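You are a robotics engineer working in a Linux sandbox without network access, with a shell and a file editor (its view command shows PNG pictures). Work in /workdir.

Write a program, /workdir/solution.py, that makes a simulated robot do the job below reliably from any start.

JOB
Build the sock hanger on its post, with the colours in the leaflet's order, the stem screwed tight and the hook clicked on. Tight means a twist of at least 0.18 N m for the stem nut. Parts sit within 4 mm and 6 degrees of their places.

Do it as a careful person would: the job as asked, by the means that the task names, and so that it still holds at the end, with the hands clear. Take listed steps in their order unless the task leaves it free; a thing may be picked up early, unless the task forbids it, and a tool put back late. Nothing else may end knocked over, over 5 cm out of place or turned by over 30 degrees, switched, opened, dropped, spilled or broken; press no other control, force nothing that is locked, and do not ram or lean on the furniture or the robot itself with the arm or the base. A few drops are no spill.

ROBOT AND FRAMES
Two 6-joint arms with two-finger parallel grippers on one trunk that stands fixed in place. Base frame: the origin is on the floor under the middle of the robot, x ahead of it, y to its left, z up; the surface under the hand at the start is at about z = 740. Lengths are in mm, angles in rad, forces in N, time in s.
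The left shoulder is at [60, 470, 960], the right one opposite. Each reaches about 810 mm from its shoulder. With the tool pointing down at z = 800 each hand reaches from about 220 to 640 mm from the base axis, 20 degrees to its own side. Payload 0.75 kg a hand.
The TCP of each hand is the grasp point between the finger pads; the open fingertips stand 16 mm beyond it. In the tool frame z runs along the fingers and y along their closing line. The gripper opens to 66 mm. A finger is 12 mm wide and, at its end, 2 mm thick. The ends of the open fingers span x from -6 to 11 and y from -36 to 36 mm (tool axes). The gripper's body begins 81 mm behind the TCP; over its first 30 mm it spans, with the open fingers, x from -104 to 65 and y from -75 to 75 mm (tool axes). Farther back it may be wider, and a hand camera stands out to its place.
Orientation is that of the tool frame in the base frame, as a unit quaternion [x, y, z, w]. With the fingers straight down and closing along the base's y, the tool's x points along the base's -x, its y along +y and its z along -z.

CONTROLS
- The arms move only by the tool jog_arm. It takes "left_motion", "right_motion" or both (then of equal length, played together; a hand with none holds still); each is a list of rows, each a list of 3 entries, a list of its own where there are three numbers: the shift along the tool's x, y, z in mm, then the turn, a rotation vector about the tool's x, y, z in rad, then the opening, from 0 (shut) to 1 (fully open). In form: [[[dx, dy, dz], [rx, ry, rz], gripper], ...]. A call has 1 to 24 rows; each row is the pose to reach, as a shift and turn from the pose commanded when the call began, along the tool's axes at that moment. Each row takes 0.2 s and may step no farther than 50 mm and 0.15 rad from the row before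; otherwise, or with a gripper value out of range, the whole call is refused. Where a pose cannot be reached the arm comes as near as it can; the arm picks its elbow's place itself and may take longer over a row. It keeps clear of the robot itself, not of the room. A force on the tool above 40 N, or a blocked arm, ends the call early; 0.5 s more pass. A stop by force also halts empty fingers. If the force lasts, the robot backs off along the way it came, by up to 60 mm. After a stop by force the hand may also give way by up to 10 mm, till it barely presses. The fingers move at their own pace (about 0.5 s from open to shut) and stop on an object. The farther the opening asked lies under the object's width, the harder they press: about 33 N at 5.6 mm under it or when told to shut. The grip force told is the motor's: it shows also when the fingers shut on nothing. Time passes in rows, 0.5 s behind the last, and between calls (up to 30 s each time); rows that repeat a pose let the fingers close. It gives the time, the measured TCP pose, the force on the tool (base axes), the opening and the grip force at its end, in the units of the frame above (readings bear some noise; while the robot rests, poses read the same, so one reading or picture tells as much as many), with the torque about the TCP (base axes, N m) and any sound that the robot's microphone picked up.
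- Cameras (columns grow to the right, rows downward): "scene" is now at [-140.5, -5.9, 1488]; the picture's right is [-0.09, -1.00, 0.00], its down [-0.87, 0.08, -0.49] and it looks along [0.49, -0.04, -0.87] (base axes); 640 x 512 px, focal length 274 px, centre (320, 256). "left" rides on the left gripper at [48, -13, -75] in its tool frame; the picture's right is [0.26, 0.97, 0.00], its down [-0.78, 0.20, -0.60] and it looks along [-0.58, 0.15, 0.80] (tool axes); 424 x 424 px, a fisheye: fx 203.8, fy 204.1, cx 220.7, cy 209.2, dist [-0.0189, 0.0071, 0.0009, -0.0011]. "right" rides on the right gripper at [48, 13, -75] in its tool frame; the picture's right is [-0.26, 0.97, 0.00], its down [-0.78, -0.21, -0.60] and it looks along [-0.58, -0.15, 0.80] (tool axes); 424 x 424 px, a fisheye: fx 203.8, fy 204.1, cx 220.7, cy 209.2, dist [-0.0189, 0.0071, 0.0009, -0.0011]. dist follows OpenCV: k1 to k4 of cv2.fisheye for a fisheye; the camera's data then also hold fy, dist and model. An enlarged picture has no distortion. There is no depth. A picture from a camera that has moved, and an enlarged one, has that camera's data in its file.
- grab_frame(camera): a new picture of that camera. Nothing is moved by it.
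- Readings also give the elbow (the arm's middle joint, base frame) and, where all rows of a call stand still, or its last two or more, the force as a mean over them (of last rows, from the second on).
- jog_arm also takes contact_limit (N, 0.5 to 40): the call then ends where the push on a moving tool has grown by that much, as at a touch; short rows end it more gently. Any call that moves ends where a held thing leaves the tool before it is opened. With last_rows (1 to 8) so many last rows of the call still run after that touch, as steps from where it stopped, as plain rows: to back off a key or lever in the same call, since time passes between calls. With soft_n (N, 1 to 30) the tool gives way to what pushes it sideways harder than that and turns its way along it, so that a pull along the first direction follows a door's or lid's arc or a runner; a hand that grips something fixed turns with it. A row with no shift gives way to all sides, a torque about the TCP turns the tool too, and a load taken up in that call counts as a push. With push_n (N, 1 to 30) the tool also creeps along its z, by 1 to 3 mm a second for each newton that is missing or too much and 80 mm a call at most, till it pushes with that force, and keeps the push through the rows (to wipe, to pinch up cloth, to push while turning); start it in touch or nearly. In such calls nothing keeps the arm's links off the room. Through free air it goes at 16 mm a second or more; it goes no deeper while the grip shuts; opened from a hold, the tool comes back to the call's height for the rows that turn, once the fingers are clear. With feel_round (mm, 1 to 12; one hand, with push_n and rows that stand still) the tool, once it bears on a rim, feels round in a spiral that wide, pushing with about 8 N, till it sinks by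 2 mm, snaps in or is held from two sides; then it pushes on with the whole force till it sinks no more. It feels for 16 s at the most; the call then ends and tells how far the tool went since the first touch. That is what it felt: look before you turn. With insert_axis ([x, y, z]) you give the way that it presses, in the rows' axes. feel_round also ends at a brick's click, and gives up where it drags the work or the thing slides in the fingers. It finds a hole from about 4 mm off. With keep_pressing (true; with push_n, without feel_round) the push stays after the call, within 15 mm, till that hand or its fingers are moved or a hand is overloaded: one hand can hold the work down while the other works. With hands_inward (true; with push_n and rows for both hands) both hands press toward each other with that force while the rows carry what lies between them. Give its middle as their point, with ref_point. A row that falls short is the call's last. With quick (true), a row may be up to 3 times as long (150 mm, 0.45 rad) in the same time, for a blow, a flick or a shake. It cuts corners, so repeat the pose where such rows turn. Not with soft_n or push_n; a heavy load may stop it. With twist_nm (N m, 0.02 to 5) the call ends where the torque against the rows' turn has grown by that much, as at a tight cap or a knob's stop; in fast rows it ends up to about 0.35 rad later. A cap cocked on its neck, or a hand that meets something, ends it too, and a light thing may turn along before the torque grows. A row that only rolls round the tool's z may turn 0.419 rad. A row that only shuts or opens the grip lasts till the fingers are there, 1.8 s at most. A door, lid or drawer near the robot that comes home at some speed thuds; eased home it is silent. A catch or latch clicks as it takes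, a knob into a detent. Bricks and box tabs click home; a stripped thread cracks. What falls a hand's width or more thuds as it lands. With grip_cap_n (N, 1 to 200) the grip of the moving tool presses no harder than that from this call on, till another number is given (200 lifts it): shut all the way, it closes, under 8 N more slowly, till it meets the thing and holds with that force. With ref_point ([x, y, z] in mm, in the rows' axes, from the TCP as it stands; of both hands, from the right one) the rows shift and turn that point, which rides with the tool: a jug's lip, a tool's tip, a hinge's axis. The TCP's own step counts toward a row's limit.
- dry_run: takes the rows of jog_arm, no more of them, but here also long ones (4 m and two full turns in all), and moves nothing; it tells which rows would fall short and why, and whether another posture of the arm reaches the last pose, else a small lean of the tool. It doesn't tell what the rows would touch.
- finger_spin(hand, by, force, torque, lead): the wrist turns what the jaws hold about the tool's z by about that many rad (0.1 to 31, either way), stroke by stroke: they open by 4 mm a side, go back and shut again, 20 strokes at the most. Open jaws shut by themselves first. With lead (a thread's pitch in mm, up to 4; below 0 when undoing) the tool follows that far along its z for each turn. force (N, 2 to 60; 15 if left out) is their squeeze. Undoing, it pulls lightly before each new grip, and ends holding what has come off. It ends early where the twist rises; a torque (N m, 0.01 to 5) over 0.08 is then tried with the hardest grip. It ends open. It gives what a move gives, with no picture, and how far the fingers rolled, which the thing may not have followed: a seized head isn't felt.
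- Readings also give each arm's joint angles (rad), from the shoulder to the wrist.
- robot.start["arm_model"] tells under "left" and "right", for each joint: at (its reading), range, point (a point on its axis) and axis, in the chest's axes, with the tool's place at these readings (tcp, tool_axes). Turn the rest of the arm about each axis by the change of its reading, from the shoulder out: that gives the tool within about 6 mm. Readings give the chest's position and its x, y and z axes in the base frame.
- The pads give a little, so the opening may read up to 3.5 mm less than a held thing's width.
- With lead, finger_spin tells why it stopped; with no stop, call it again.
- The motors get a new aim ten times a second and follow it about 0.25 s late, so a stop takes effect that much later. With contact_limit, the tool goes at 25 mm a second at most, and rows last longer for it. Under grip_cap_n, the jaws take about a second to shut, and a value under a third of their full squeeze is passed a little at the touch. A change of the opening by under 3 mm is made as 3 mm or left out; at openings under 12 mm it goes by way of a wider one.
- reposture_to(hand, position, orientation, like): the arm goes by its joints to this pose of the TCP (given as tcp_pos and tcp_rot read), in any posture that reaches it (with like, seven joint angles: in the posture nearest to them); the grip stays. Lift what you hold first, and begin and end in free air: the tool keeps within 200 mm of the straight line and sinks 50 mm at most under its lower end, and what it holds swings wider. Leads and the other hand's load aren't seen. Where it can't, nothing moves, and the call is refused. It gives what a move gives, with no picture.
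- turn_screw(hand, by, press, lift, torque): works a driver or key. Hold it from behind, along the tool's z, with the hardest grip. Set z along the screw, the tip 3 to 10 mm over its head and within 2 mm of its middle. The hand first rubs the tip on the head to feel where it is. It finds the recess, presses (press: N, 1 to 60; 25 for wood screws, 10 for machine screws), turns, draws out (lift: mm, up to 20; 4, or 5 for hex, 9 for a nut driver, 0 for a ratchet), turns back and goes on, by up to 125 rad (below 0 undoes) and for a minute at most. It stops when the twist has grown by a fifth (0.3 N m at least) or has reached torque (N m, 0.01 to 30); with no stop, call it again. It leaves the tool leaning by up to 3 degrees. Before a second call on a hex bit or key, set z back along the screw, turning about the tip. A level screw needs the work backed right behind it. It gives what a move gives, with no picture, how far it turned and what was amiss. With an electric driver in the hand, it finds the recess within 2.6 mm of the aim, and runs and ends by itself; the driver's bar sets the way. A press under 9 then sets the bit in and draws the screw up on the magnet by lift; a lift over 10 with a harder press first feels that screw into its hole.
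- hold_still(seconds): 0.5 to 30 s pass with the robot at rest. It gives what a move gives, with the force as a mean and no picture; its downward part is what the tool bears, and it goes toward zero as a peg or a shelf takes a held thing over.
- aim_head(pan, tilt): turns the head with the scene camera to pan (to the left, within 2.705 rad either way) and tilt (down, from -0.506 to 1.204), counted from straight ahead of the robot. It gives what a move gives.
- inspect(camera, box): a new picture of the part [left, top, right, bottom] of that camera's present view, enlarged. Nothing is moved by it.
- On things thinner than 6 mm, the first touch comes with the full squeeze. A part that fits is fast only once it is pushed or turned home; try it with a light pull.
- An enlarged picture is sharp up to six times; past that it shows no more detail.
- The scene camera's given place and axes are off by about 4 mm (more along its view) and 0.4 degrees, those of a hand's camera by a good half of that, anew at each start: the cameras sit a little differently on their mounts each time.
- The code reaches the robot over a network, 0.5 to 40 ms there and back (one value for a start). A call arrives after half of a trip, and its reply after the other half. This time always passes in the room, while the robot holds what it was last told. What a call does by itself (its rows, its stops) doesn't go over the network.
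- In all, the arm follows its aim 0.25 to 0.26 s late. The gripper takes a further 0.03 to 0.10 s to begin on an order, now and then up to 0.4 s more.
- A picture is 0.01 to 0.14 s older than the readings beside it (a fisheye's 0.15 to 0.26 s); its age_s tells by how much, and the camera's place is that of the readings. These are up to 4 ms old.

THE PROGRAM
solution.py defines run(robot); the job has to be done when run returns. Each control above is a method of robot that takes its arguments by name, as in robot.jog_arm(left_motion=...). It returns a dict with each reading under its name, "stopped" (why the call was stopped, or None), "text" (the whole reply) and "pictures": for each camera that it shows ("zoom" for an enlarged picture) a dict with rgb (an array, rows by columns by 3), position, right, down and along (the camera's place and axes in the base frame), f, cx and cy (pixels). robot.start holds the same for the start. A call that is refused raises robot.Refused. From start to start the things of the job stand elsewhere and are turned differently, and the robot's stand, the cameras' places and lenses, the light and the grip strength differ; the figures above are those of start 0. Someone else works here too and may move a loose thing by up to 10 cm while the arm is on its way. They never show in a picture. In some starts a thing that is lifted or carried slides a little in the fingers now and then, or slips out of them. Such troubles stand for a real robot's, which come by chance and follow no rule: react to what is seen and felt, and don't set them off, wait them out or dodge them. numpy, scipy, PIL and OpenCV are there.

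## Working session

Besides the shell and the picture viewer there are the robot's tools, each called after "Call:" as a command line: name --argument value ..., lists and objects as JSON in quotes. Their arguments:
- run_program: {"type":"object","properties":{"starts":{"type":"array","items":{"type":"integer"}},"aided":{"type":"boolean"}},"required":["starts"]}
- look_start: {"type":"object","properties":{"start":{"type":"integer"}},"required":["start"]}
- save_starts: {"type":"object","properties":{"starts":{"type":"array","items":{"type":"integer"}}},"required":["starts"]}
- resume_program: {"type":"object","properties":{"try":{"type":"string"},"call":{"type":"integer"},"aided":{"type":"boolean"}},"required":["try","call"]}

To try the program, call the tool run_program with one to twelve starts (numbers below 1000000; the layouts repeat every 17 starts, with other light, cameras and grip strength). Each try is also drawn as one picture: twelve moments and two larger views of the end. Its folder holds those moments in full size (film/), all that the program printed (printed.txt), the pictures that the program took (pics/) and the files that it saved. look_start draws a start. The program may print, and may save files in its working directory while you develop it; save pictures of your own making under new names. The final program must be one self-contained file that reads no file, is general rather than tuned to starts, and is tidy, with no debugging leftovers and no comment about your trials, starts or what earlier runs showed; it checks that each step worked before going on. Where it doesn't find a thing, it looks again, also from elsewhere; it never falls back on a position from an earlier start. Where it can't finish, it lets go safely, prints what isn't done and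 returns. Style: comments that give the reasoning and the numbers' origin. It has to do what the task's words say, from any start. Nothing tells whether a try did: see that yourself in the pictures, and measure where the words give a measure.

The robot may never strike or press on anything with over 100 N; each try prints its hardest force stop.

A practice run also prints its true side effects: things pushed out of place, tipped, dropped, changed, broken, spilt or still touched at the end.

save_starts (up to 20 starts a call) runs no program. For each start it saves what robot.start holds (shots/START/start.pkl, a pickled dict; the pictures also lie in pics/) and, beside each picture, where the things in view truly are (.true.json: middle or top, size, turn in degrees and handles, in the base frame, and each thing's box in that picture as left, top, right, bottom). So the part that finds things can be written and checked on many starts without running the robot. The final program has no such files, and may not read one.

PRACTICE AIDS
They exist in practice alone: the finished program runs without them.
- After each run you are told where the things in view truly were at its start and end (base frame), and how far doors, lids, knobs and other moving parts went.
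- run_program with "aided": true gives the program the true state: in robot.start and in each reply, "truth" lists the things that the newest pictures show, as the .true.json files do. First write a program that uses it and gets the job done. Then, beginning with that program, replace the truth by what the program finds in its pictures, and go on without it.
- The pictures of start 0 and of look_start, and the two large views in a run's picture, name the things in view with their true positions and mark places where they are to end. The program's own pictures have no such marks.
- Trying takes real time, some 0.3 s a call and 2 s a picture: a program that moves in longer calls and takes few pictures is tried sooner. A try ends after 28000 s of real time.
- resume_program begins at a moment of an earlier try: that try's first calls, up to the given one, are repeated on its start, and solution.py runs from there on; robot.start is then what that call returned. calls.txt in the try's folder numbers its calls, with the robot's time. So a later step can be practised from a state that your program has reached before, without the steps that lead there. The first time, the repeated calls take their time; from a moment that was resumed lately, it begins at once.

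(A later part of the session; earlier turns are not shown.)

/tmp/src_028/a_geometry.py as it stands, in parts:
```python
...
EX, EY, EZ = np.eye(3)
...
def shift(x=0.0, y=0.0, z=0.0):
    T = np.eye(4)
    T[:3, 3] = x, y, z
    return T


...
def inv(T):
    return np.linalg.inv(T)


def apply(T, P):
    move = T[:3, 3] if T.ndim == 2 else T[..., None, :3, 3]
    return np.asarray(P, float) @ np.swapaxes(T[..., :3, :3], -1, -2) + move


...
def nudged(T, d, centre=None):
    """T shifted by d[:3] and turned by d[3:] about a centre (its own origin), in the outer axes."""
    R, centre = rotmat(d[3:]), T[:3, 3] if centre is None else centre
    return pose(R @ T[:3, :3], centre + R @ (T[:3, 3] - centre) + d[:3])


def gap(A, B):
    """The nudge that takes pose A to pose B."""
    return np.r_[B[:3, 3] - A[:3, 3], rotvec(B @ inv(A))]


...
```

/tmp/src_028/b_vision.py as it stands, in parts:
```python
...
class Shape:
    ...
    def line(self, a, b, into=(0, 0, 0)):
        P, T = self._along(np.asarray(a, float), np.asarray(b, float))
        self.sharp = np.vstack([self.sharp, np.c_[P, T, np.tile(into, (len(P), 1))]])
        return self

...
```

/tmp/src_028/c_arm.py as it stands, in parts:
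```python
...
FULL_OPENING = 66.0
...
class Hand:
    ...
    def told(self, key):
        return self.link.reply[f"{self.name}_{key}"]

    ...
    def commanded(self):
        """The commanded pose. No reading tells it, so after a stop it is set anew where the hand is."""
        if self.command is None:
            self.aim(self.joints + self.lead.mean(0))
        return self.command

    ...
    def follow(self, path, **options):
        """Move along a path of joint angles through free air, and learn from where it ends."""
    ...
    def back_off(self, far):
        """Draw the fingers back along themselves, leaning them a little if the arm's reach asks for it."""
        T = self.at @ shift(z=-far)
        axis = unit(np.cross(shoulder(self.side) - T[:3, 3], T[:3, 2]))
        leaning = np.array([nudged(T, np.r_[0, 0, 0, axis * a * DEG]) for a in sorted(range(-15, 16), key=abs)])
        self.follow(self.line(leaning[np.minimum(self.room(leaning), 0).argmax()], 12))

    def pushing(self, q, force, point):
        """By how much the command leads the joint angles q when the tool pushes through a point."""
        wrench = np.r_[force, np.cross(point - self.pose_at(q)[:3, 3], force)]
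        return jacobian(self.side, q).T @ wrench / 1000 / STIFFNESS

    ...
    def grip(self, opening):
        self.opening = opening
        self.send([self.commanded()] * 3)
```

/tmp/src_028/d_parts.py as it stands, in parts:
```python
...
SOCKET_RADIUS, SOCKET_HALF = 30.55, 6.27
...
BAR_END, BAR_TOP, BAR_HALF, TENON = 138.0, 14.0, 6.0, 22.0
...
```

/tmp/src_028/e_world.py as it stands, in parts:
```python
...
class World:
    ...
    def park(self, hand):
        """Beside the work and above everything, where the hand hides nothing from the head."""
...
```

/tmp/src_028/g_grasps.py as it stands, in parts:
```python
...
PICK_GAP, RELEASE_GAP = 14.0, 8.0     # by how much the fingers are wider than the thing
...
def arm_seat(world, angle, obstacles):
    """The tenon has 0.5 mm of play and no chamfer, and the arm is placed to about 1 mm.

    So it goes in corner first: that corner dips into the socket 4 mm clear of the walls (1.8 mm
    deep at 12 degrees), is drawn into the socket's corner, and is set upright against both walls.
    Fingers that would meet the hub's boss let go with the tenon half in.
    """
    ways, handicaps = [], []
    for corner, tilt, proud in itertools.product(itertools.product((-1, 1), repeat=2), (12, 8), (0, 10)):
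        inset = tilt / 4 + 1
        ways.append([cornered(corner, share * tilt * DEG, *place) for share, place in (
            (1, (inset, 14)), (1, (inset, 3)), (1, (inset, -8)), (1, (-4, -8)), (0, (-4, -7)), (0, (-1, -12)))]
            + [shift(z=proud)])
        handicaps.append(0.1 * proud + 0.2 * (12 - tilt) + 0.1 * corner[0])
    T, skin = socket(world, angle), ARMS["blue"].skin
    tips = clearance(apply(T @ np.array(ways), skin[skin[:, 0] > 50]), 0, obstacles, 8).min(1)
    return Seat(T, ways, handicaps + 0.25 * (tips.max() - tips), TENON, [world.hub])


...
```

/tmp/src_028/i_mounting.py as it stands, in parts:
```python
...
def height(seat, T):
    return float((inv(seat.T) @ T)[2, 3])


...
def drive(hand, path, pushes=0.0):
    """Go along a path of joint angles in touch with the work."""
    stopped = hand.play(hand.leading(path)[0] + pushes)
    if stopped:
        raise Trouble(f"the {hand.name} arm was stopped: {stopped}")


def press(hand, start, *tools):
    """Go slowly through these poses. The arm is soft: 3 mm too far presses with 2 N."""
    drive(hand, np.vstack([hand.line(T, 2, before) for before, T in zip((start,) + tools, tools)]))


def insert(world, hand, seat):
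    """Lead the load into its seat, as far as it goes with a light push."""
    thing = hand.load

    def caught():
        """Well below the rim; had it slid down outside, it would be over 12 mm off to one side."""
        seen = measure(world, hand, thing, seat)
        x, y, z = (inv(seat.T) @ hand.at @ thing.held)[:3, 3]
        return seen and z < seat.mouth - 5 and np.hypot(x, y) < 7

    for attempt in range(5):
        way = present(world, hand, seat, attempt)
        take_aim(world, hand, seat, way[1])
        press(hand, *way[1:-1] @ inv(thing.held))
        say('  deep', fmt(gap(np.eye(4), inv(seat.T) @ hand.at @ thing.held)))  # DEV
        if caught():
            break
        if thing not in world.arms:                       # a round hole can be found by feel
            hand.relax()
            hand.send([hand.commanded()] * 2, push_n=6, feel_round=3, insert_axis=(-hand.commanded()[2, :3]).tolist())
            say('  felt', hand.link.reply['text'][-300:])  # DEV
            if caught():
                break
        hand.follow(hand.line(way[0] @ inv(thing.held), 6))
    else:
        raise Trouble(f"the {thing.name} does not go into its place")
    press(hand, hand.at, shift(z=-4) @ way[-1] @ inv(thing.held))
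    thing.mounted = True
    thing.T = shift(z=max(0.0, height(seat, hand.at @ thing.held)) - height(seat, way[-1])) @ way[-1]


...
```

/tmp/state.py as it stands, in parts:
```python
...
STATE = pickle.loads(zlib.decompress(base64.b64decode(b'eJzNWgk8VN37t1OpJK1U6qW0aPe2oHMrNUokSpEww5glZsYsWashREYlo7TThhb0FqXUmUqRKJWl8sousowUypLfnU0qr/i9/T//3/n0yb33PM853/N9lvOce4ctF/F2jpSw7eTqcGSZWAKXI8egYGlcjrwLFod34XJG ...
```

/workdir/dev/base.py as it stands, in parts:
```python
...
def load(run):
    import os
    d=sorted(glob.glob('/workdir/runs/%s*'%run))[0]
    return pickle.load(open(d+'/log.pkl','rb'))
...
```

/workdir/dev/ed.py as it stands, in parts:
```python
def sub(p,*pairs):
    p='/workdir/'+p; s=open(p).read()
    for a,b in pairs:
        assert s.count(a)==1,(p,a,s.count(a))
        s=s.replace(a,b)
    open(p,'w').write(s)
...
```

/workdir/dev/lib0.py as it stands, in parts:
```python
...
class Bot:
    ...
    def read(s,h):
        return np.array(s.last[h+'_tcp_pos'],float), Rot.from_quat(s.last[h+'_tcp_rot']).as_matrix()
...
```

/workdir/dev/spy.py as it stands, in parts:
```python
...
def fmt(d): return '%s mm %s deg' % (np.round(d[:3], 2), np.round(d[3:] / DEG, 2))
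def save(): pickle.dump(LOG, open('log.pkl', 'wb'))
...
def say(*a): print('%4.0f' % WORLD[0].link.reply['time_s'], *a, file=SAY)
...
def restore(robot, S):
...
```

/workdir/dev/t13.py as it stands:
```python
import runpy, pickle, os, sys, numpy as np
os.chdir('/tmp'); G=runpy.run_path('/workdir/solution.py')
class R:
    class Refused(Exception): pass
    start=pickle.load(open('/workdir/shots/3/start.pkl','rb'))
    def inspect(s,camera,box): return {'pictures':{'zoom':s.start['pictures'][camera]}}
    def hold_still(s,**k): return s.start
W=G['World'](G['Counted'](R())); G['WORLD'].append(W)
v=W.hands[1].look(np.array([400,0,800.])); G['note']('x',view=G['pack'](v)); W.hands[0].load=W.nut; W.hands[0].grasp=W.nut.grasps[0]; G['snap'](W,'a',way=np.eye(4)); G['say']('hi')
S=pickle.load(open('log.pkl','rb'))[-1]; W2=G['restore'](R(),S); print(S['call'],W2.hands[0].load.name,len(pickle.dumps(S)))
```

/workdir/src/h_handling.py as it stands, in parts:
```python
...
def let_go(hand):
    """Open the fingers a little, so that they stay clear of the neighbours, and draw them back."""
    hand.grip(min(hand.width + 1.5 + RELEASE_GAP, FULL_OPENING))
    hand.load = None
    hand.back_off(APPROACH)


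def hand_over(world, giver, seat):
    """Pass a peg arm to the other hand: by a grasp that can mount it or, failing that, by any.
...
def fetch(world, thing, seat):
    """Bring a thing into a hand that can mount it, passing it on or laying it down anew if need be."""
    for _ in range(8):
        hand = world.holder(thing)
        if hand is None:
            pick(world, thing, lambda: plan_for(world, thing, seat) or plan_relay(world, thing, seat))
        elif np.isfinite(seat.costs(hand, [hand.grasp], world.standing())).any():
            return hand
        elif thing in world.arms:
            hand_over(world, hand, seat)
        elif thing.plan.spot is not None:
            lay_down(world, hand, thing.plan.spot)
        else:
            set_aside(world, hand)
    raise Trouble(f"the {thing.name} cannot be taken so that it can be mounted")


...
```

```bash
cd /workdir && cat dev/kin.py dev/k1.py dev/st2.py dev/build.py dev/resume.py; cat src/d_parts.py | head -90
```

```text
exec(open('/workdir/dev/fake.py').read())
# kinematic stand-in: moves succeed exactly, cameras confirm the belief
import traceback
VERBOSE=False; ROWS=[0]
def say(*a):
    if VERBOSE or a[0] in ('rack','TROUBLE'): print('   ',*a)
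def _put(h,q):
    r=h.link.reply=dict(h.link.reply); T=forward(h.side,q); r[h.name+'_joint angles']=np.insert(q,2,0); r[h.name+'_tcp_pos']=T[:3,3]; r[h.name+'_tcp_rot']=Rotation.from_matrix(T[:3,:3]).as_quat()
    r[h.name+'_grip_width']=h.opening if h.opening>0 else getattr(h,'on',0)
def _follow(h,path,**o):
    path=np.array(path); ROWS[0]+=len(path)+4
    if joint_room(path).min()<-0.12: print('      ROOM',h.name,joint_room(path).min(),path[joint_room(path).argmin()])
    _put(h,path[-1])
Hand.follow=_follow
Hand.play=lambda h,aims,**o:_follow(h,aims)
Hand.leading=lambda h,path:(path,0)
Hand.settle=lambda h,T,*a:_put(h,h.joints_for(T))
def _grip(h,o): h.opening=o; _put(h,h.joints)
Hand.grip=_grip
Hand.look=lambda h,*a:None
def locate(shape,T,*a,**k): return Fit(T,0.8,100)
def measure(world,hand,thing,seat,two_sides=False):
    if two_sides:
        i=world.other(hand); z=i.at[:3,2]; ok=take_post(world,i,i.posts); SIDES.append(int(angle_between(z,i.at[:3,2])/DEG) if ok else -1)
    if thing is not hand.load and hand.opening==0 and thing in world.arms: thing.T=seat.T@rot_y(DROOP); say('poked by',hand.name)
    if thing is world.hook and thing is not hand.load: HK.append(1); world.link.heard='snap'*(len(HK)>1); thing.T=shift(z=-height(seat,thing.T))@thing.T
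    return True
_close=close_on
def close_on(hand,thing,T,grasp): hand.on=grasp.width-1; r=_close(hand,thing,T,grasp); hand.on=0 if r is None else hand.on; return r

HK=[]; SIDES=[]
def snap(*a,**k): pass
Link.call=lambda s,*a,**k:s.reply
Hand.shut_on=lambda h,w:True
Hand.bear=lambda *a:None
Hand.relax=lambda h:None
SN=[0]
Hand.barred=lambda h,p:False
def stroke(hand,nut,tools,steps,force):
    SN[0]+=1; drive(hand,hand.joints_for(tools[1:]))
    if SN[0]==1: print('    stroke',hand.name,len(tools),'lean %.0f'%(angle_between(tools[0][:3,2],-EZ)/DEG))
    for k in range(steps): yield float(SN[0]>6)
def survey(W):
    SN[0]=0; HK.clear()
    for h in W.hands: W.park(h)
    return [('blue', 90*DEG), ('green', 135*DEG), ('yellow', 0.0), ('pink', 45*DEG)]
def comes_along(*a): return -1
exec(open('/workdir/dev/kin.py').read())
VERBOSE=len(sys.argv)>2
for n in eval(sys.argv[1]):
    W=surveyed(n); t=time.time(); ROWS[0]=0; done=[]
    try:
        build(W,done); withdraw(W)
        print(n,'ok rows',ROWS[0],'%.0fs'%(time.time()-t),SIDES,flush=True); SIDES.clear()
    except Trouble as e: print(n,'TROUBLE',e,len(done),'%.0fs'%(time.time()-t),flush=True)
import glob,re,sys,collections
import numpy as np
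rows=[]
for d in sorted(sum([glob.glob('/workdir/runs/%s*/say.txt'%p) for p in sys.argv[1].split(',')],[])):
    g=None; cur=None; n=0
    for l in open(d):
        w=l.split()
        m=re.search(r'(plan (.*?) (left|right)|pass (left|right)) \[(-?\d+),(-?\d+)/([-+]\d+)(.)\]',l)
        if m:
            if m.group(2): name=m.group(2)
            g=(name,m.group(3) or m.group(4),int(m.group(5)),int(m.group(7)),m.group(8))
        if len(w)>2 and w[1]=='way': way=int(w[2]); 
        if len(w)>2 and w[1]=='deep' and 'arm' in g[0]:
            v=[float(x) for x in re.findall(r'-?\d+\.?\d*(?:e-?\d+)?',l[l.index('['):])]
            rows.append([d.split('/')[-2],int(w[0]),*g,way,v[:3],None,None]); cur=rows[-1]
        elif cur and len(w)>2 and w[1]=='measure' and cur[-1] is None:
            v=[float(x) for x in re.findall(r'-?\d+\.?\d*(?:e-?\d+)?',l[l.index('part'):])]; cur[-1]=np.linalg.norm(v[3:6])
        elif cur and len(w)>2 and cur[-2] is None and w[1] in ('way','seated','TROUBLE'): cur[-2]=w[1]=='seated'
by=collections.defaultdict(list)
for r in rows: by[int(np.round(r[5]/15)*15)].append(r)
for k in sorted(by):
    R=by[k]; ok=[r for r in R if r[-2]]
    print('lean',k,'n',len(R),'fail',len(R)-len(ok),'mean deep ok',np.round(np.mean([r[8] for r in ok],0),1) if ok else '', 'slip ok %.1f'%np.mean([r[-1] for r in ok]) if ok else '')
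for r in rows:
    if not r[-2] or len(sys.argv)>2: print(r[0],r[1],r[2][:6],*r[3:8],r[8],r[-2],'%.1f'%(r[-1] or 0))
# build.py [extra files]: the development build; build.py final: the program as handed in
import glob, sys
final = sys.argv[1:] == ['final']
files = sorted(glob.glob('/workdir/src/[a-y]_*.py')) + ([] if final else sys.argv[1:] or ['/workdir/dev/spy.py'])
text = ''.join(open(f).read() for f in files)
if final:
    text = ''.join(line for line in text.splitlines(True) if not line.rstrip().endswith('# DEV'))
open('/workdir/solution.py', 'w').write(text)
compile(text, 'solution.py', 'exec')
# resume.py RUN LABEL experiment.py : build with the snapshot embedded as STATE
import sys, glob, pickle, base64, zlib, subprocess
d = sorted(glob.glob('/workdir/runs/%s*' % sys.argv[1]))[0]
snaps = [e for e in pickle.load(open(d + '/log.pkl', 'rb')) if e['tag'] == 'snap']
print([(e['label'], e['call'], round(e['time'])) for e in snaps])
S = [e for e in snaps if e["label"] == sys.argv[2]][int(sys.argv[4]) if len(sys.argv) > 4 else -1]
open('/tmp/state.py', 'w').write("\nimport base64, zlib\nSTATE = pickle.loads(zlib.decompress(base64.b64decode(%r)))\n" % base64.b64encode(zlib.compress(pickle.dumps(S))))
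subprocess.run(['python3', '/workdir/dev/build.py', '/workdir/dev/spy.py', '/tmp/state.py', sys.argv[3]], check=True)
print('try', d.split('/')[-1], 'call', S['call']); print(''.join(open(d + '/calls.txt').readlines()[max(0, S['call'] - 2):S['call'] + 1]))


# ---------------------------------------------------------------------------
# The parts; their sizes are fitted to enlarged pictures from several sides
# ---------------------------------------------------------------------------

TABLE = 740.0
TABLE_FRONT, TABLE_SIDE = 230.0, 650.0    # from the post that is screwed to it to the table's edges
HUB_LEVEL = 823.0             # the hub's top face, which is the origin of its frame
SOCKET_RADIUS, SOCKET_HALF = 30.55, 6.27
BOSS_TOP, STUD_RADIUS, STUD_TOP = 14.4, 3.85, 48.0
# A peg arm's origin lies on its tenon's axis, level with the bar's underside; x runs along the bar.
BAR_END, BAR_TOP, BAR_HALF, TENON = 138.0, 14.0, 6.0, 22.0
STAR_RADIUS = SOCKET_RADIUS + BAR_END
# Disc, nut and hook have their origin at the mouth of their hole and z along it.
DISC_RADIUS, DISC_PLATE, DISC_BOSS, DISC_TOP = 40.0, 3.6, 14.0, 18.0
NUT_RADIUS, NUT_BODY, NUT_COLLAR, NUT_TOP = 14.2, (20.0, 46.0), 52.0, 66.0
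CAP_RADIUS, CAP_TOP, WIRE_RADIUS, LOOP_RADIUS, LOOP_MIDDLE = 9.0, 22.0, 3.7, 20.4, 66.5
COLOURS = ("blue", "green", "yellow", "pink")


def hub_shape():
    hub = Shape("white")
    hub.prism(polygon(8, 41 / np.cos(22.5 * DEG), 22.5 * DEG), -20, 0, edges="ts")
    hub.cylinder(15.9, 0, BOSS_TOP).cylinder(STUD_RADIUS, BOSS_TOP, STUD_TOP, edges="st")
    for k in range(8):
        square = polygon(4, SOCKET_HALF * 2 ** 0.5, 45 * DEG) + [SOCKET_RADIUS, 0]
        square = apply(rot_z(k * 45 * DEG), np.c_[square, np.zeros(4)])
        for a, b in zip(square, np.roll(square, 1, 0)):
            hub.line(a, b, unit(square.mean(0) - (a + b) / 2))
    return hub


def post_shape():
    """The cup that holds the hub, and the foot plate under it, in the hub's frame."""
    post = Shape("wood").prism(polygon(8, 50 / np.cos(22.5 * DEG), 22.5 * DEG), -83, -20, edges="")
    return post.box((-56, 56), (-56, 56), (-83, -72), edges="")


def arm_shape(colour, top_glance=0.2):
    arm = Shape(colour, 1.2)
    arm.top_glance = top_glance
    arm.rounded_box((-BAR_HALF, BAR_END), (-BAR_HALF, BAR_HALF), (0, BAR_TOP), 0.8)
    arm.rounded_box((-BAR_HALF, BAR_HALF), (-BAR_HALF, BAR_HALF), (-TENON, 1.5), 0.8, (2, 1))
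    arm.painted = 2
    for x in (69, 123):                                   # the two clothes pegs
        arm.box((x - 7, x + 7), (-10, 10), (-58, -3), edges="")
    return arm


def rack_shape():
    """The stretch of a rack that belongs to one peg arm, in that arm's frame."""
    rack = Shape("wood").box((-19, 19), (-22, 22), (-72, -1.5), edges="")
    return rack.box((-26, 96), (-22, 22), (-72, -60), edges="")


def board_shape():
    """The small board with two upright pins that lies about on the table."""
    board = Shape("red wood").box((-35, 35), (-75, 75), (0, 8), edges="t")
    board.painted = 1
    for y in (-40, 40):
        board.cylinder(4, 8, 23, shift(y=y), "")
    return board


def leaflet_shape():
    """An A3 sheet that leans back by 30 degrees, and the room under it; x runs up the sheet from its foot."""
    sheet = Shape("white", 5.0).box((0, 300), (-212, 212), (-2, 0), edges="t")
    sheet.painted = 1
    return sheet.solid([(x, y, z) for x, z in ((7, -12), (280, -12), (75, -130)) for y in (-200, 200)])


def disc_shape():
    disc = Shape("white").cylinder(DISC_RADIUS, 0, DISC_PLATE, edges="bt")
    return disc.cylinder(DISC_BOSS, DISC_PLATE, DISC_TOP, edges="ts").ring(4.4, DISC_TOP, hole=True)


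def nut_shape():
    nut = Shape("teal", 1.0).cylinder(10.9, 0, NUT_BODY[0], edges="bs").ring(3.8, 0, hole=True)
    nut.cylinder(NUT_RADIUS, *NUT_BODY, edges="s").ring(13.7, NUT_BODY[0]).ring(13.7, NUT_BODY[1])
    return nut.cylinder(8.4, NUT_BODY[1], NUT_COLLAR, edges="ts").cylinder(3.9, NUT_COLLAR, NUT_TOP, edges="ts")


def hook_shape():
    """The wire leaves the cap along z, bends off towards x and curls back over the axis."""
    hook = Shape("white", 1.0).cylinder(CAP_RADIUS, 0, CAP_TOP)
    a = np.linspace(60, 302, 10) * DEG
    wire = np.vstack([CAP_TOP * EZ, 35.7 * EZ, LOOP_MIDDLE * EZ + LOOP_RADIUS * np.c_[np.sin(a), 0 * a, -np.cos(a)]])
    for a, b in zip(wire, wire[1:]):
        along = unit(b - a)
```

```bash
cd /workdir && cp -r src /tmp/src_030 && python3 - <<'EOF'
exec(open('/workdir/dev/ed.py').read())
sub('/workdir/src/i_mounting.py',
('''def insert(world, hand, seat):''',
'''def nestle(hand, seat, start):
    """Dip the lowest corner of a peg arm's tenon into the socket, draw it into the socket's corner,
    set the tenon upright there and lower it half way.

    The joints' friction would swallow moves this small, so each starts from where the last has
    really ended, and carries a push. Over 3 N would tip the bar in the pinch, or the corner would
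    climb the wall.
    """
    held, axes = hand.load.held, seat.T[:3, :3]
    corner = TENON_CORNERS[apply(start, TENON_CORNERS)[:, 2].argmin()]
    out = np.sign(corner) * [1, 1, 0]
    pushes = [np.zeros(3)]

    def spot():
        return apply(hand.at @ held, corner)

    def stage(target, push):
        path = hand.line(target, 1.5)
        path = np.vstack([path, path[-1] + (path[-1] - np.vstack([hand.joints, path])[-2]) / 2])
        ramp = np.linspace(pushes[-1], axes @ push, min(3, len(path) - 1) + 1)[1:]
        pushes.append(ramp[-1])
        drive(hand, path, [hand.pushing(q, ramp[min(k, len(ramp) - 1)], spot()) for k, q in enumerate(path)])
        say('  corner', fmt(np.r_[SOCKET_HALF - out[:2] * apply(inv(seat.T), spot())[:2], apply(inv(seat.T), spot())[2], 0, 0, 0]))  # DEV

    down, across = -2.5 * EZ, out * [1.5, 2.7, 0]
    stage(shift(z=-5.5) @ start @ inv(held), down)
    to_go = (out * (SOCKET_HALF + 1.5) - apply(inv(seat.T), spot())) * [1, 1, 0] - EZ
    stage(shift(*axes @ to_go) @ hand.at, down + across)
    stage(nudged(hand.at, np.r_[-1.5 * EZ, gap(hand.at @ held, seat.T)[3:]], spot()), down + across)
    to_go = np.clip(seat.T[2, 3] - TENON / 2 - spot()[2], -7, -1)
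    stage(shift(z=to_go) @ hand.at, down + 0.4 * across)


def insert(world, hand, seat):'''),
('''        press(hand, *way[1:-1] @ inv(thing.held))
''','''        if thing in world.arms:
            nestle(hand, seat, way[1])
        else:
            press(hand, *way[1:-1] @ inv(thing.held))
'''),
('''    press(hand, hand.at, shift(z=-4) @ way[-1] @ inv(thing.held))
''','''    cramped = thing in world.arms and height(seat, way[-1]) > 1   # the fingers have no room lower down
    press(hand, hand.at, shift(z=0 if cramped else -4) @ way[-1] @ inv(thing.held))
'''))
sub('/workdir/src/g_grasps.py',
('''            (1, (inset, 14)), (1, (inset, 3)), (1, (inset, -8)), (1, (-4, -8)), (0, (-4, -7)), (0, (-1, -12)))]
            + [shift(z=proud)])''','''            (1, (inset, 14)), (1, (inset, 3)), (1, (-2, -5)), (0, (-1, -12)))] + [shift(z=proud)])'''))
sub('/workdir/src/d_parts.py',
('''STAR_RADIUS = SOCKET_RADIUS + BAR_END
''','''TENON_CORNERS = np.array(list(itertools.product((-BAR_HALF, BAR_HALF), (-BAR_HALF, BAR_HALF), [-TENON])))
STAR_RADIUS = SOCKET_RADIUS + BAR_END
'''))
sub('/workdir/src/h_handling.py',
('''    hand.grip(min(hand.width + 1.5 + RELEASE_GAP, FULL_OPENING))
    hand.load = None
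''','''    hand.grip(min(hand.width + 1.5 + RELEASE_GAP, FULL_OPENING))
    if hand.width < hand.opening - 2:                     # wedged between them, they would drag them along
        say('WEDGED', hand.width, hand.opening)  # DEV
        hand.grip(hand.width - 1.5)
    hand.load = None
'''))
EOF
cat dev/spy.py; sed -n 596,604p runs/030_start345/calls.txt | cut -c1-200; cat dev/e17.py | head -30
```

```text
# ---- development logging ----
import pickle, traceback
np.set_printoptions(precision=2, suppress=True, linewidth=200)
LOG = []
def note(tag, **k): LOG.append(dict(tag=tag, **k))
def pack(v):
    d = {k: x for k, x in v.__dict__.items() if k not in ('smooth', '_likeness', 'hiders')}
    d['own'] = [(WORLD[0].hands[int(norm(WORLD[0].hands[1].at - T) < 1e-6)].width, T) for _, T in v.hiders]
    d['rgb'] = v.rgb.astype(np.uint8)
    return d
def fmt(d): return '%s mm %s deg' % (np.round(d[:3], 2), np.round(d[3:] / DEG, 2))
def save(): pickle.dump(LOG, open('log.pkl', 'wb'))
WORLD = []
SAY = open('say.txt', 'w', 1)
def say(*a): print('%4.0f' % WORLD[0].link.reply['time_s'], *a, file=SAY)
def gname(g):
    z = g.T[:3, 2]; p = apply(g.T, [3, 0, 10]); return '[%.0f,%.0f/%+.0f%s]' % (p[0], p[2], np.arctan2(z[0], -z[2]) / DEG, 't' if g.T[0, 0] < 0 else 'o')
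class Counted:
    """Counts the robot's calls, so that a try can be resumed."""
    def __init__(s, robot, start=None, n=0): s.robot, s.start, s.Refused, s.n = robot, start or robot.start, robot.Refused, n
    def __getattr__(s, name):
        def call(**k):
            r = getattr(s.robot, name)(**k); s.n += 1
            if name not in ('inspect', 'grab_frame'): s.last = s.n
            return r
        return call
HAND_KEYS = ('errors', 'fix', 'lead', 'command', 'opening', 'seat', 'mount')
def snap(W, label, **more):
    R = W.link.robot
    start = {k: v for k, v in R.start.items() if k not in ('pictures', 'text', 'truth')}
    start['pictures'] = {c: {**p, 'rgb': np.shape(p['rgb'])} for c, p in R.start['pictures'].items()}
    note('snap', label=label, call=R.n, start=start, head_fix=W.head_fix, more=more, time=W.link.reply['time_s'],
         heard=W.link.heard, things=[(t.name, t.T, t.held, t.mounted, t.racked, t.plan and t.plan.spot) for t in W.things],
         hands=[({k: np.copy(getattr(h, k)) if getattr(h, k) is not None else None for k in HAND_KEYS}, h.load and W.things.index(h.load), h.grasp and dict(h.grasp.__dict__)) for h in W.hands])
    save()
def restore(robot, S):
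    start = dict(S['start']); start['pictures'] = {c: {**p, 'rgb': np.zeros(p['rgb'], np.uint8)} for c, p in start['pictures'].items()}
    W = World(Counted(robot, start, S['call'])); WORLD.append(W); W.head_fix = S['head_fix']
    W.link.heard = S.get('heard', '')
    for t, row in zip(W.things, S['things']):
        assert t.name == row[0]
        t.T, t.held, t.mounted = row[1:4]
        if len(row) > 4: t.plan = Plan(0, None, None, row[5])
        if t in W.arms and (row[4] is False or not isinstance(row[4], (bool, type(None)))): t.racked, t.rests = False, LOOSE_ARM_RESTS
    for h, (d, load, grasp) in zip(W.hands, S['hands']):
        h.__dict__.update(d); h.opening = float(h.opening); h.load = load and W.things[load]; h.grasp = grasp and Grasp(**grasp)
    W.link.call('hold_still', seconds=0.5)
    return W
596 892.4 s hold_still
597 892.4 s inspect
598 892.4 s inspect
599 895.4 s jog_arm
600 901.4 s jog_arm
601 903.5 s jog_arm
602 904.6 s hold_still
603 904.6 s inspect
604 904.6 s inspect

def run(robot):
    W = restore(robot, STATE)
    r = robot.start
    say({k: v for k, v in r.items() if k.startswith('right') and 'pic' not in k})
    say(r['text'])
    L, R = W.hands
    pts = apply(W.hub.T, HUB.corners)
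    for h in W.hands:
        note('pic', view=pack(h.look(pts, 10)))
    note('pic', view=pack(W.look(pts, 5)))
    say(fmt(gap(np.eye(4), inv(socket(W, 45 * DEG)) @ R.at)))
    save()Traceback (most recent call last):
  File "<stdin>", line 2, in <module>
  File "<string>", line 2, in sub
FileNotFoundError: [Errno 2] No such file or directory: '/workdir//workdir/src/i_mounting.py'
```

```bash
cd /workdir && cat dev/ed.py && python3 - <<'EOF'
exec(open('/workdir/dev/ed.py').read())
sub('src/i_mounting.py',
('''def insert(world, hand, seat):''',
'''def nestle(hand, seat, start):
    """Dip the lowest corner of a peg arm's tenon into the socket, draw it into the socket's corner,
    set the tenon upright there and lower it half way.

    The joints' friction would swallow moves this small, so each starts from where the last has
    really ended, and carries a push. Over 3 N would tip the bar in the pinch, or the corner would
    climb the wall.
    """
    held, axes = hand.load.held, seat.T[:3, :3]
    corner = TENON_CORNERS[apply(start, TENON_CORNERS)[:, 2].argmin()]
    out = np.sign(corner) * [1, 1, 0]
    pushes = [np.zeros(3)]

    def spot():
        return apply(hand.at @ held, corner)

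    def stage(target, push):
        path = hand.line(target, 1.5)
        path = np.vstack([path, path[-1] + (path[-1] - np.vstack([hand.joints, path])[-2]) / 2])
        ramp = np.linspace(pushes[-1], axes @ push, min(3, len(path) - 1) + 1)[1:]
        pushes.append(ramp[-1])
        drive(hand, path, [hand.pushing(q, ramp[min(k, len(ramp) - 1)], spot()) for k, q in enumerate(path)])
        say('  corner', fmt(np.r_[SOCKET_HALF - out[:2] * apply(inv(seat.T), spot())[:2], apply(inv(seat.T), spot())[2], 0, 0, 0]))  # DEV

    down, across = -2.5 * EZ, out * [1.5, 2.7, 0]
    stage(shift(z=-5.5) @ start @ inv(held), down)
    to_go = (out * (SOCKET_HALF + 1.5) - apply(inv(seat.T), spot())) * [1, 1, 0] - EZ
    stage(shift(*axes @ to_go) @ hand.at, down + across)
    stage(nudged(hand.at, np.r_[-1.5 * EZ, gap(hand.at @ held, seat.T)[3:]], spot()), down + across)
    to_go = np.clip(seat.T[2, 3] - TENON / 2 - spot()[2], -7, -1)
    stage(shift(z=to_go) @ hand.at, down + 0.4 * across)


def insert(world, hand, seat):'''),
('''        press(hand, *way[1:-1] @ inv(thing.held))
''','''        if thing in world.arms:
            nestle(hand, seat, way[1])
        else:
            press(hand, *way[1:-1] @ inv(thing.held))
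'''),
('''    press(hand, hand.at, shift(z=-4) @ way[-1] @ inv(thing.held))
''','''    cramped = thing in world.arms and height(seat, way[-1]) > 1   # the fingers have no room lower down
    press(hand, hand.at, shift(z=0 if cramped else -4) @ way[-1] @ inv(thing.held))
'''))
sub('src/g_grasps.py',
('''            (1, (inset, 14)), (1, (inset, 3)), (1, (inset, -8)), (1, (-4, -8)), (0, (-4, -7)), (0, (-1, -12)))]
            + [shift(z=proud)])''','''            (1, (inset, 14)), (1, (inset, 3)), (1, (-2, -5)), (0, (-1, -12)))] + [shift(z=proud)])'''))
sub('src/d_parts.py',
('''STAR_RADIUS = SOCKET_RADIUS + BAR_END
''','''TENON_CORNERS = np.array(list(itertools.product((-BAR_HALF, BAR_HALF), (-BAR_HALF, BAR_HALF), [-TENON])))
STAR_RADIUS = SOCKET_RADIUS + BAR_END
'''))
sub('src/h_handling.py',
('''    hand.grip(min(hand.width + 1.5 + RELEASE_GAP, FULL_OPENING))
    hand.load = None
''','''    hand.grip(min(hand.width + 1.5 + RELEASE_GAP, FULL_OPENING))
    if hand.width < hand.opening - 2:                     # wedged between them, they would drag them along
        say('WEDGED', hand.width, hand.opening)  # DEV
        hand.grip(hand.width - 1.5)
    hand.load = None
'''))
EOF
cat > dev/e19.py <<'EOF'

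def run(robot):
    W = restore(robot, STATE)
    hand = min(W.hands, key=lambda h: h.width)
    say(hand.name, hand.width)
    hand.command = None; hand.opening = 0
    hand.commanded()
    let_go(hand)
    say(hand.width, hand.told('force'))
    W.park(hand)
    save()
EOF
python3 dev/resume.py 030_start345 'yellow peg arm done' dev/e19.py
```

```text
def sub(p,*pairs):
    p='/workdir/'+p; s=open(p).read()
    for a,b in pairs:
        assert s.count(a)==1,(p,a,s.count(a))
        s=s.replace(a,b)
    open(p,'w').write(s)
def between(p,a,b,new):
    p='/workdir/'+p; s=open(p).read(); i=s.index(a); j=len(s) if b is None else s.index(b,i)
    open(p,'w').write(s[:i]+new+s[j:])
[('surveyed', 47, 66), ('blue peg arm done', 144, 201), ('blue peg arm done', 202, 278), ('green peg arm done', 266, 381), ('green peg arm done', 346, 506), ('yellow peg arm done', 432, 642), ('yellow peg arm done', 528, 792), ('trouble', 630, 959), ('trouble', 646, 983), ('trouble', 655, 998), ('trouble', 664, 1010), ('trouble', 673, 1022), ('trouble', 682, 1034)]
try 030_start345 call 528
527 792.2 s inspect
528 792.2 s inspect
529 798.3 s dry_run
```

Call:
resume_program --try "030_start345" --call 599

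```text
start 345: the program ran to its end; ended at 911 s after 7 calls; force stops 0; side effects: none; picture: runs/033_start345/film.png
truly, at the start (base frame, mm): blue peg arm middle [440.0, 337.0, 785.0], turned -25.0 degrees; green peg arm middle [408.0, -252.0, 785.0], turned -3.0 degrees; yellow peg arm middle [477.0, 417.0, 785.0], turned -25.0 degrees; pink peg arm middle [403.0, -340.0, 785.0], turned -3.0 degrees; blue peg arm middle [411.0, -208.0, 785.0], turned -3.0 degrees; green peg arm middle [459.0, 377.0, 785.0], turned -25.0 degrees; yellow peg arm middle [405.0, -296.0, 785.0], turned -3.0 degrees; pink peg arm middle [421.0, 297.0, 785.0], turned -25.0 degrees; locking disc middle [590.0, 183.0, 749.0], turned 163.0 degrees; stem nut middle [637.0, -377.0, 754.0], turned -96.0 degrees; swivel hook middle [481.0, -127.0, 747.0], turned 91.0 degrees; arm rack middle [381.0, -272.0, 774.0], turned -93.0 degrees; eight-sided hub middle [530.0, 50.0, 831.0], turned -90.0 degrees; arm rack middle [426.0, 368.0, 774.0], turned -115.0 degrees; peg board middle [615.0, -260.0, 751.0], turned -90.0 degrees
truly, at the end (base frame, mm): blue peg arm middle [530.0, 146.0, 799.0], turned 90.0 degrees; green peg arm middle [598.0, -18.0, 799.0], turned -45.0 degrees; yellow peg arm middle [434.0, 50.0, 799.0], turned 180.0 degrees; pink peg arm middle [404.0, -341.0, 785.0], turned -4.0 degrees; blue peg arm middle [530.0, -46.0, 799.0], turned -90.0 degrees; green peg arm middle [462.0, 118.0, 799.0], turned 135.0 degrees; yellow peg arm middle [626.0, 50.0, 799.0], turned 0.0 degrees; pink peg arm middle [598.0, 118.0, 799.0], turned 45.0 degrees; locking disc middle [639.0, 315.0, 749.0], turned 176.0 degrees; stem nut middle [637.0,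 -377.0, 754.0], turned -96.0 degrees; swivel hook middle [521.0, -485.0, 747.0], turned -121.0 degrees; eight-sided hub middle [530.0, 50.0, 831.0], turned -90.0 degrees; arm rack middle [382.0, -274.0, 774.0], turned -94.0 degrees; arm rack middle [431.0, 364.0, 774.0], turned -116.0 degrees; peg board middle [615.0, -260.0, 751.0], turned -90.0 degrees
```

```bash
cd /workdir && cat runs/033_start345/say.txt; export OMP_NUM_THREADS=1 OPENBLAS_NUM_THREADS=1; python3 dev/build.py && python3 dev/t13.py | tail -3 && python3 dev/k1.py '[7]'
```

```text
 896 right 10.8
 903 WEDGED 14.4 20.3
 906 11.8 [6.3, 8.6, -2.8]
1 stem nut 6895
    TROUBLE the blue peg arm does not go into its place 
Trying again, since the blue peg arm does not go into its place.
    TROUBLE the blue peg arm does not go into its place 
Trying again, since the blue peg arm does not go into its place.
    TROUBLE the blue peg arm does not go into its place 
Trying again, since the blue peg arm does not go into its place.
    TROUBLE the blue peg arm does not go into its place 
Trying again, since the blue peg arm does not go into its place.
    TROUBLE the blue peg arm does not go into its place 
Trying again, since the blue peg arm does not go into its place.
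    TROUBLE the blue peg arm does not go into its place 
7 TROUBLE the blue peg arm does not go into its place 0 73s
```

```bash
cd /workdir && python3 - <<'EOF'
exec(open('/workdir/dev/ed.py').read())
sub('src/h_handling.py',
('''    hand.grip(min(hand.width + 1.5 + RELEASE_GAP, FULL_OPENING))
    if hand.width < hand.opening - 2:                     # wedged between them, they would drag them along
        say('WEDGED', hand.width, hand.opening)  # DEV
        hand.grip(hand.width - 1.5)
''','''    wide = min(hand.width + 1.5 + RELEASE_GAP, FULL_OPENING)
    hand.grip(wide)
    for _ in range(2):
        if hand.width < wide - 2:                         # wedged between them, they would drag them along
            say('WEDGED', hand.width, hand.opening)  # DEV
            hand.grip(0)
            hand.follow(hand.line(shift(z=4) @ hand.at, 2))
            hand.grip(wide)
'''))
EOF
echo "def drive(hand,path,pushes=0): _follow(hand,path)" >> dev/kin.py
export OMP_NUM_THREADS=1 OPENBLAS_NUM_THREADS=1; python3 dev/build.py && python3 dev/k1.py '[7]'; python3 dev/resume.py 030_start345 'yellow peg arm done' dev/e19.py | tail -4
```

```text
    stroke left 20 lean 30
The stem nut is down, and tightened with 1.00 N m.
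7 ok rows 3907 68s [68, 57, 57, 57, 57, 57, 86, 43, 70, 100, 62]
527 792.2 s inspect
528 792.2 s inspect
529 798.3 s dry_run
```

Call:
resume_program --try "030_start345" --call 599

```text
start 345: the program ran to its end; ended at 928 s after 12 calls; force stops 0; side effects: none; picture: runs/034_start345/film.png
truly, at the start (base frame, mm): blue peg arm middle [440.0, 337.0, 785.0], turned -25.0 degrees; green peg arm middle [408.0, -252.0, 785.0], turned -3.0 degrees; yellow peg arm middle [477.0, 417.0, 785.0], turned -25.0 degrees; pink peg arm middle [403.0, -340.0, 785.0], turned -3.0 degrees; blue peg arm middle [411.0, -208.0, 785.0], turned -3.0 degrees; green peg arm middle [459.0, 377.0, 785.0], turned -25.0 degrees; yellow peg arm middle [405.0, -296.0, 785.0], turned -3.0 degrees; pink peg arm middle [421.0, 297.0, 785.0], turned -25.0 degrees; locking disc middle [590.0, 183.0, 749.0], turned 163.0 degrees; stem nut middle [637.0, -377.0, 754.0], turned -96.0 degrees; swivel hook middle [481.0, -127.0, 747.0], turned 91.0 degrees; arm rack middle [381.0, -272.0, 774.0], turned -93.0 degrees; eight-sided hub middle [530.0, 50.0, 831.0], turned -90.0 degrees; arm rack middle [426.0, 368.0, 774.0], turned -115.0 degrees; peg board middle [615.0, -260.0, 751.0], turned -90.0 degrees
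truly, at the end (base frame, mm): blue peg arm middle [516.0, 43.0, 826.0], turned 101.0 degrees; green peg arm middle [611.0, -102.0, 781.0], turned -35.0 degrees; yellow peg arm middle [437.0, -59.0, 782.0], turned -172.0 degrees; pink peg arm middle [404.0, -341.0, 785.0], turned -4.0 degrees; blue peg arm middle [538.0, -140.0, 778.0], turned -85.0 degrees; green peg arm middle [453.0, 8.0, 804.0], turned 146.0 degrees; yellow peg arm middle [627.0, -35.0, 804.0], turned 6.0 degrees; pink peg arm middle [588.0, 26.0, 823.0], turned 53.0 degrees; locking disc middle [639.0, 315.0, 749.0], turned 176.0 degrees; stem nut middle [637.0, -377.0, 754.0], turned -96.0 degrees; swivel hook middle [521.0, -485.0, 747.0], turned -121.0 degrees; eight-sided hub middle [529.0, -57.0, 820.0], turned -80.0 degrees; arm rack middle [382.0, -274.0, 774.0], turned -94.0 degrees; arm rack middle [431.0, 364.0, 774.0], turned -116.0 degrees; peg board middle [615.0, -261.0, 751.0], turned -90.0 degrees
```

```bash
cd /workdir && cat runs/034_start345/say.txt; tail -14 runs/034_start345/calls.txt | cut -c1-250; ls runs/034_start345/film
```

```text
 896 right 10.8
 903 WEDGED 14.4 20.3
 912 WEDGED 15.4 20.3
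 923 18.0 [1.5, 0.9, -2.4]
598 892.4 s inspect
599 895.4 s jog_arm
600 896.5 s hold_still
601 897.2 s reposture_to
602 903.1 s jog_arm
603 904.5 s jog_arm
604 906.0 s jog_arm
605 912.0 s jog_arm
606 913.3 s jog_arm
607 914.7 s jog_arm
608 920.6 s jog_arm
609 922.8 s jog_arm
610 922.8 s dry_run
611 927.6 s jog_arm
00_892s.png
01_892s.png
02_892s.png
03_892s.png
04_892s.png
05_892s.png
06_928s.png
07_928s.png
08_928s.png
09_928s.png
10_928s.png
11_928s.png
```

View /workdir/runs/034_start345/film.png

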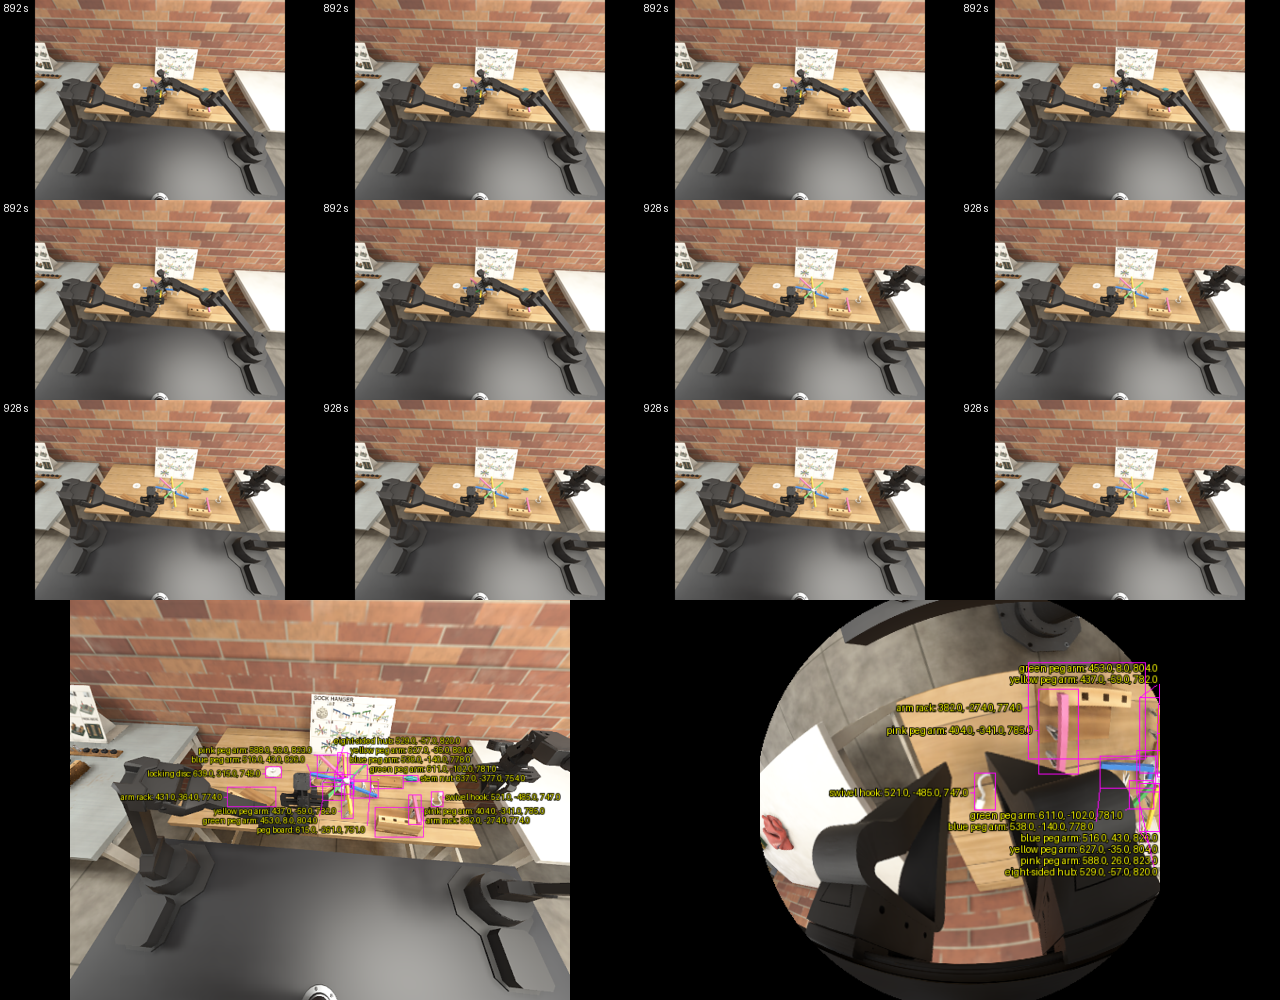

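```bash
cd /workdir && python3 - <<'EOF'
exec(open('/workdir/dev/ed.py').read())
sub('src/h_handling.py',
('''    wide = min(hand.width + 1.5 + RELEASE_GAP, FULL_OPENING)
    hand.grip(wide)
    for _ in range(2):
        if hand.width < wide - 2:                         # wedged between them, they would drag them along
            say('WEDGED', hand.width, hand.opening)  # DEV
            hand.grip(0)
            hand.follow(hand.line(shift(z=4) @ hand.at, 2))
            hand.grip(wide)
''','''    hand.grip(min(hand.width + 1.5 + RELEASE_GAP, FULL_OPENING))
    if hand.width < hand.opening - 2:                     # wedged between them, they would drag them along
        say('WEDGED', hand.width, hand.opening)  # DEV
        hand.grip(hand.width)
'''))
EOF
cat > dev/e19.py <<'EOF'

def run(robot):
    W = restore(robot, STATE)
    hand = min(W.hands, key=lambda h: h.width)
    def tell(what): say(what, hand.opening, hand.width, hand.told('grasp_force'), hand.told('force'))
    hand.command = None; hand.opening = 0
    hand.commanded(); tell('start')
    hand.grip(20.3); tell('open')
    hand.grip(hand.width); tell('same')
    for k in range(4):
        hand.back_off(5); tell('back')
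    hand.back_off(35); tell('back')
    for w in (26, 20, 14.4, 13, 20, 19, 18, 22, 0, 13.8, 15):
        hand.grip(w); tell('free')
    W.park(hand)
    save()
EOF
python3 dev/resume.py 030_start345 'yellow peg arm done' dev/e19.py | tail -1
```

```text
(no output)
```

Call:
resume_program --try "030_start345" --call 599

```text
start 345: the program ran to its end; ended at 930 s after 22 calls; force stops 0; side effects: none; picture: runs/035_start345/film.png
truly, at the start (base frame, mm): blue peg arm middle [440.0, 337.0, 785.0], turned -25.0 degrees; green peg arm middle [408.0, -252.0, 785.0], turned -3.0 degrees; yellow peg arm middle [477.0, 417.0, 785.0], turned -25.0 degrees; pink peg arm middle [403.0, -340.0, 785.0], turned -3.0 degrees; blue peg arm middle [411.0, -208.0, 785.0], turned -3.0 degrees; green peg arm middle [459.0, 377.0, 785.0], turned -25.0 degrees; yellow peg arm middle [405.0, -296.0, 785.0], turned -3.0 degrees; pink peg arm middle [421.0, 297.0, 785.0], turned -25.0 degrees; locking disc middle [590.0, 183.0, 749.0], turned 163.0 degrees; stem nut middle [637.0, -377.0, 754.0], turned -96.0 degrees; swivel hook middle [481.0, -127.0, 747.0], turned 91.0 degrees; arm rack middle [381.0, -272.0, 774.0], turned -93.0 degrees; eight-sided hub middle [530.0, 50.0, 831.0], turned -90.0 degrees; arm rack middle [426.0, 368.0, 774.0], turned -115.0 degrees; peg board middle [615.0, -260.0, 751.0], turned -90.0 degrees
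truly, at the end (base frame, mm): blue peg arm middle [529.0, 146.0, 799.0], turned 91.0 degrees; green peg arm middle [599.0, -17.0, 799.0], turned -44.0 degrees; yellow peg arm middle [434.0, 50.0, 799.0], turned -179.0 degrees; pink peg arm middle [404.0, -341.0, 785.0], turned -4.0 degrees; blue peg arm middle [531.0, -46.0, 799.0], turned -89.0 degrees; green peg arm middle [461.0, 118.0, 799.0], turned 136.0 degrees; yellow peg arm middle [626.0, 51.0, 799.0], turned 1.0 degrees; pink peg arm middle [597.0, 119.0, 799.0], turned 46.0 degrees; locking disc middle [639.0, 315.0, 749.0], turned 176.0 degrees; stem nut middle [637.0, -377.0, 754.0], turned -96.0 degrees; swivel hook middle [521.0, -485.0, 747.0], turned -121.0 degrees; eight-sided hub middle [530.0, 50.0, 831.0], turned -89.0 degrees; arm rack middle [382.0, -274.0, 774.0], turned -94.0 degrees; arm rack middle [431.0, 364.0, 774.0], turned -116.0 degrees; peg board middle [615.0, -260.0, 751.0], turned -90.0 degrees
```

```bash
cd /workdir && cat runs/035_start345/say.txt
```

```text
 897 start 0 10.8 32.8 [0.4, 1.1, -0.7]
 903 open 20.3 14.4 0.0 [-1.5, -1.7, 1.4]
 904 same 14.4 14.4 0.1 [-0.8, -1.7, -0.2]
 905 back 14.4 14.6 0.2 [19.2, 22.4, -0.2]
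 907 back 14.4 14.9 0.0 [1.5, 2.3, -1.9]
 908 back 14.4 14.9 0.0 [11.6, 14.4, 0.9]
 909 back 14.4 15.1 0.2 [7.1, 7.9, -0.5]
 911 back 14.4 13.2 0.1 [-2.2, -2.5, -1.7]
 912 free 26 26.2 0.1 [-2.6, -3.0, -0.3]
 914 free 20 20.2 0.2 [8.8, 9.6, 0.3]
 915 free 14.4 14.2 0.1 [5.2, 6.0, 0.0]
 916 free 13 14.2 0.0 [5.4, 5.4, -0.4]
 918 free 20 20.2 0.1 [5.7, 5.8, 1.3]
 919 free 19 20.2 0.0 [4.4, 4.9, 0.2]
 920 free 18 17.3 0.0 [-7.6, -9.9, -0.6]
 921 free 22 22.1 0.0 [3.8, 5.0, -1.2]
 922 free 0 6.2 33.2 [5.9, 6.7, 0.9]
 924 free 13.8 13.2 0.0 [-0.2, -0.4, -0.8]
 925 free 15 13.2 0.1 [-0.3, -0.8, 0.7]
```

```bash
cd /workdir && python3 dev/build.py
```

```text
(no output)
```

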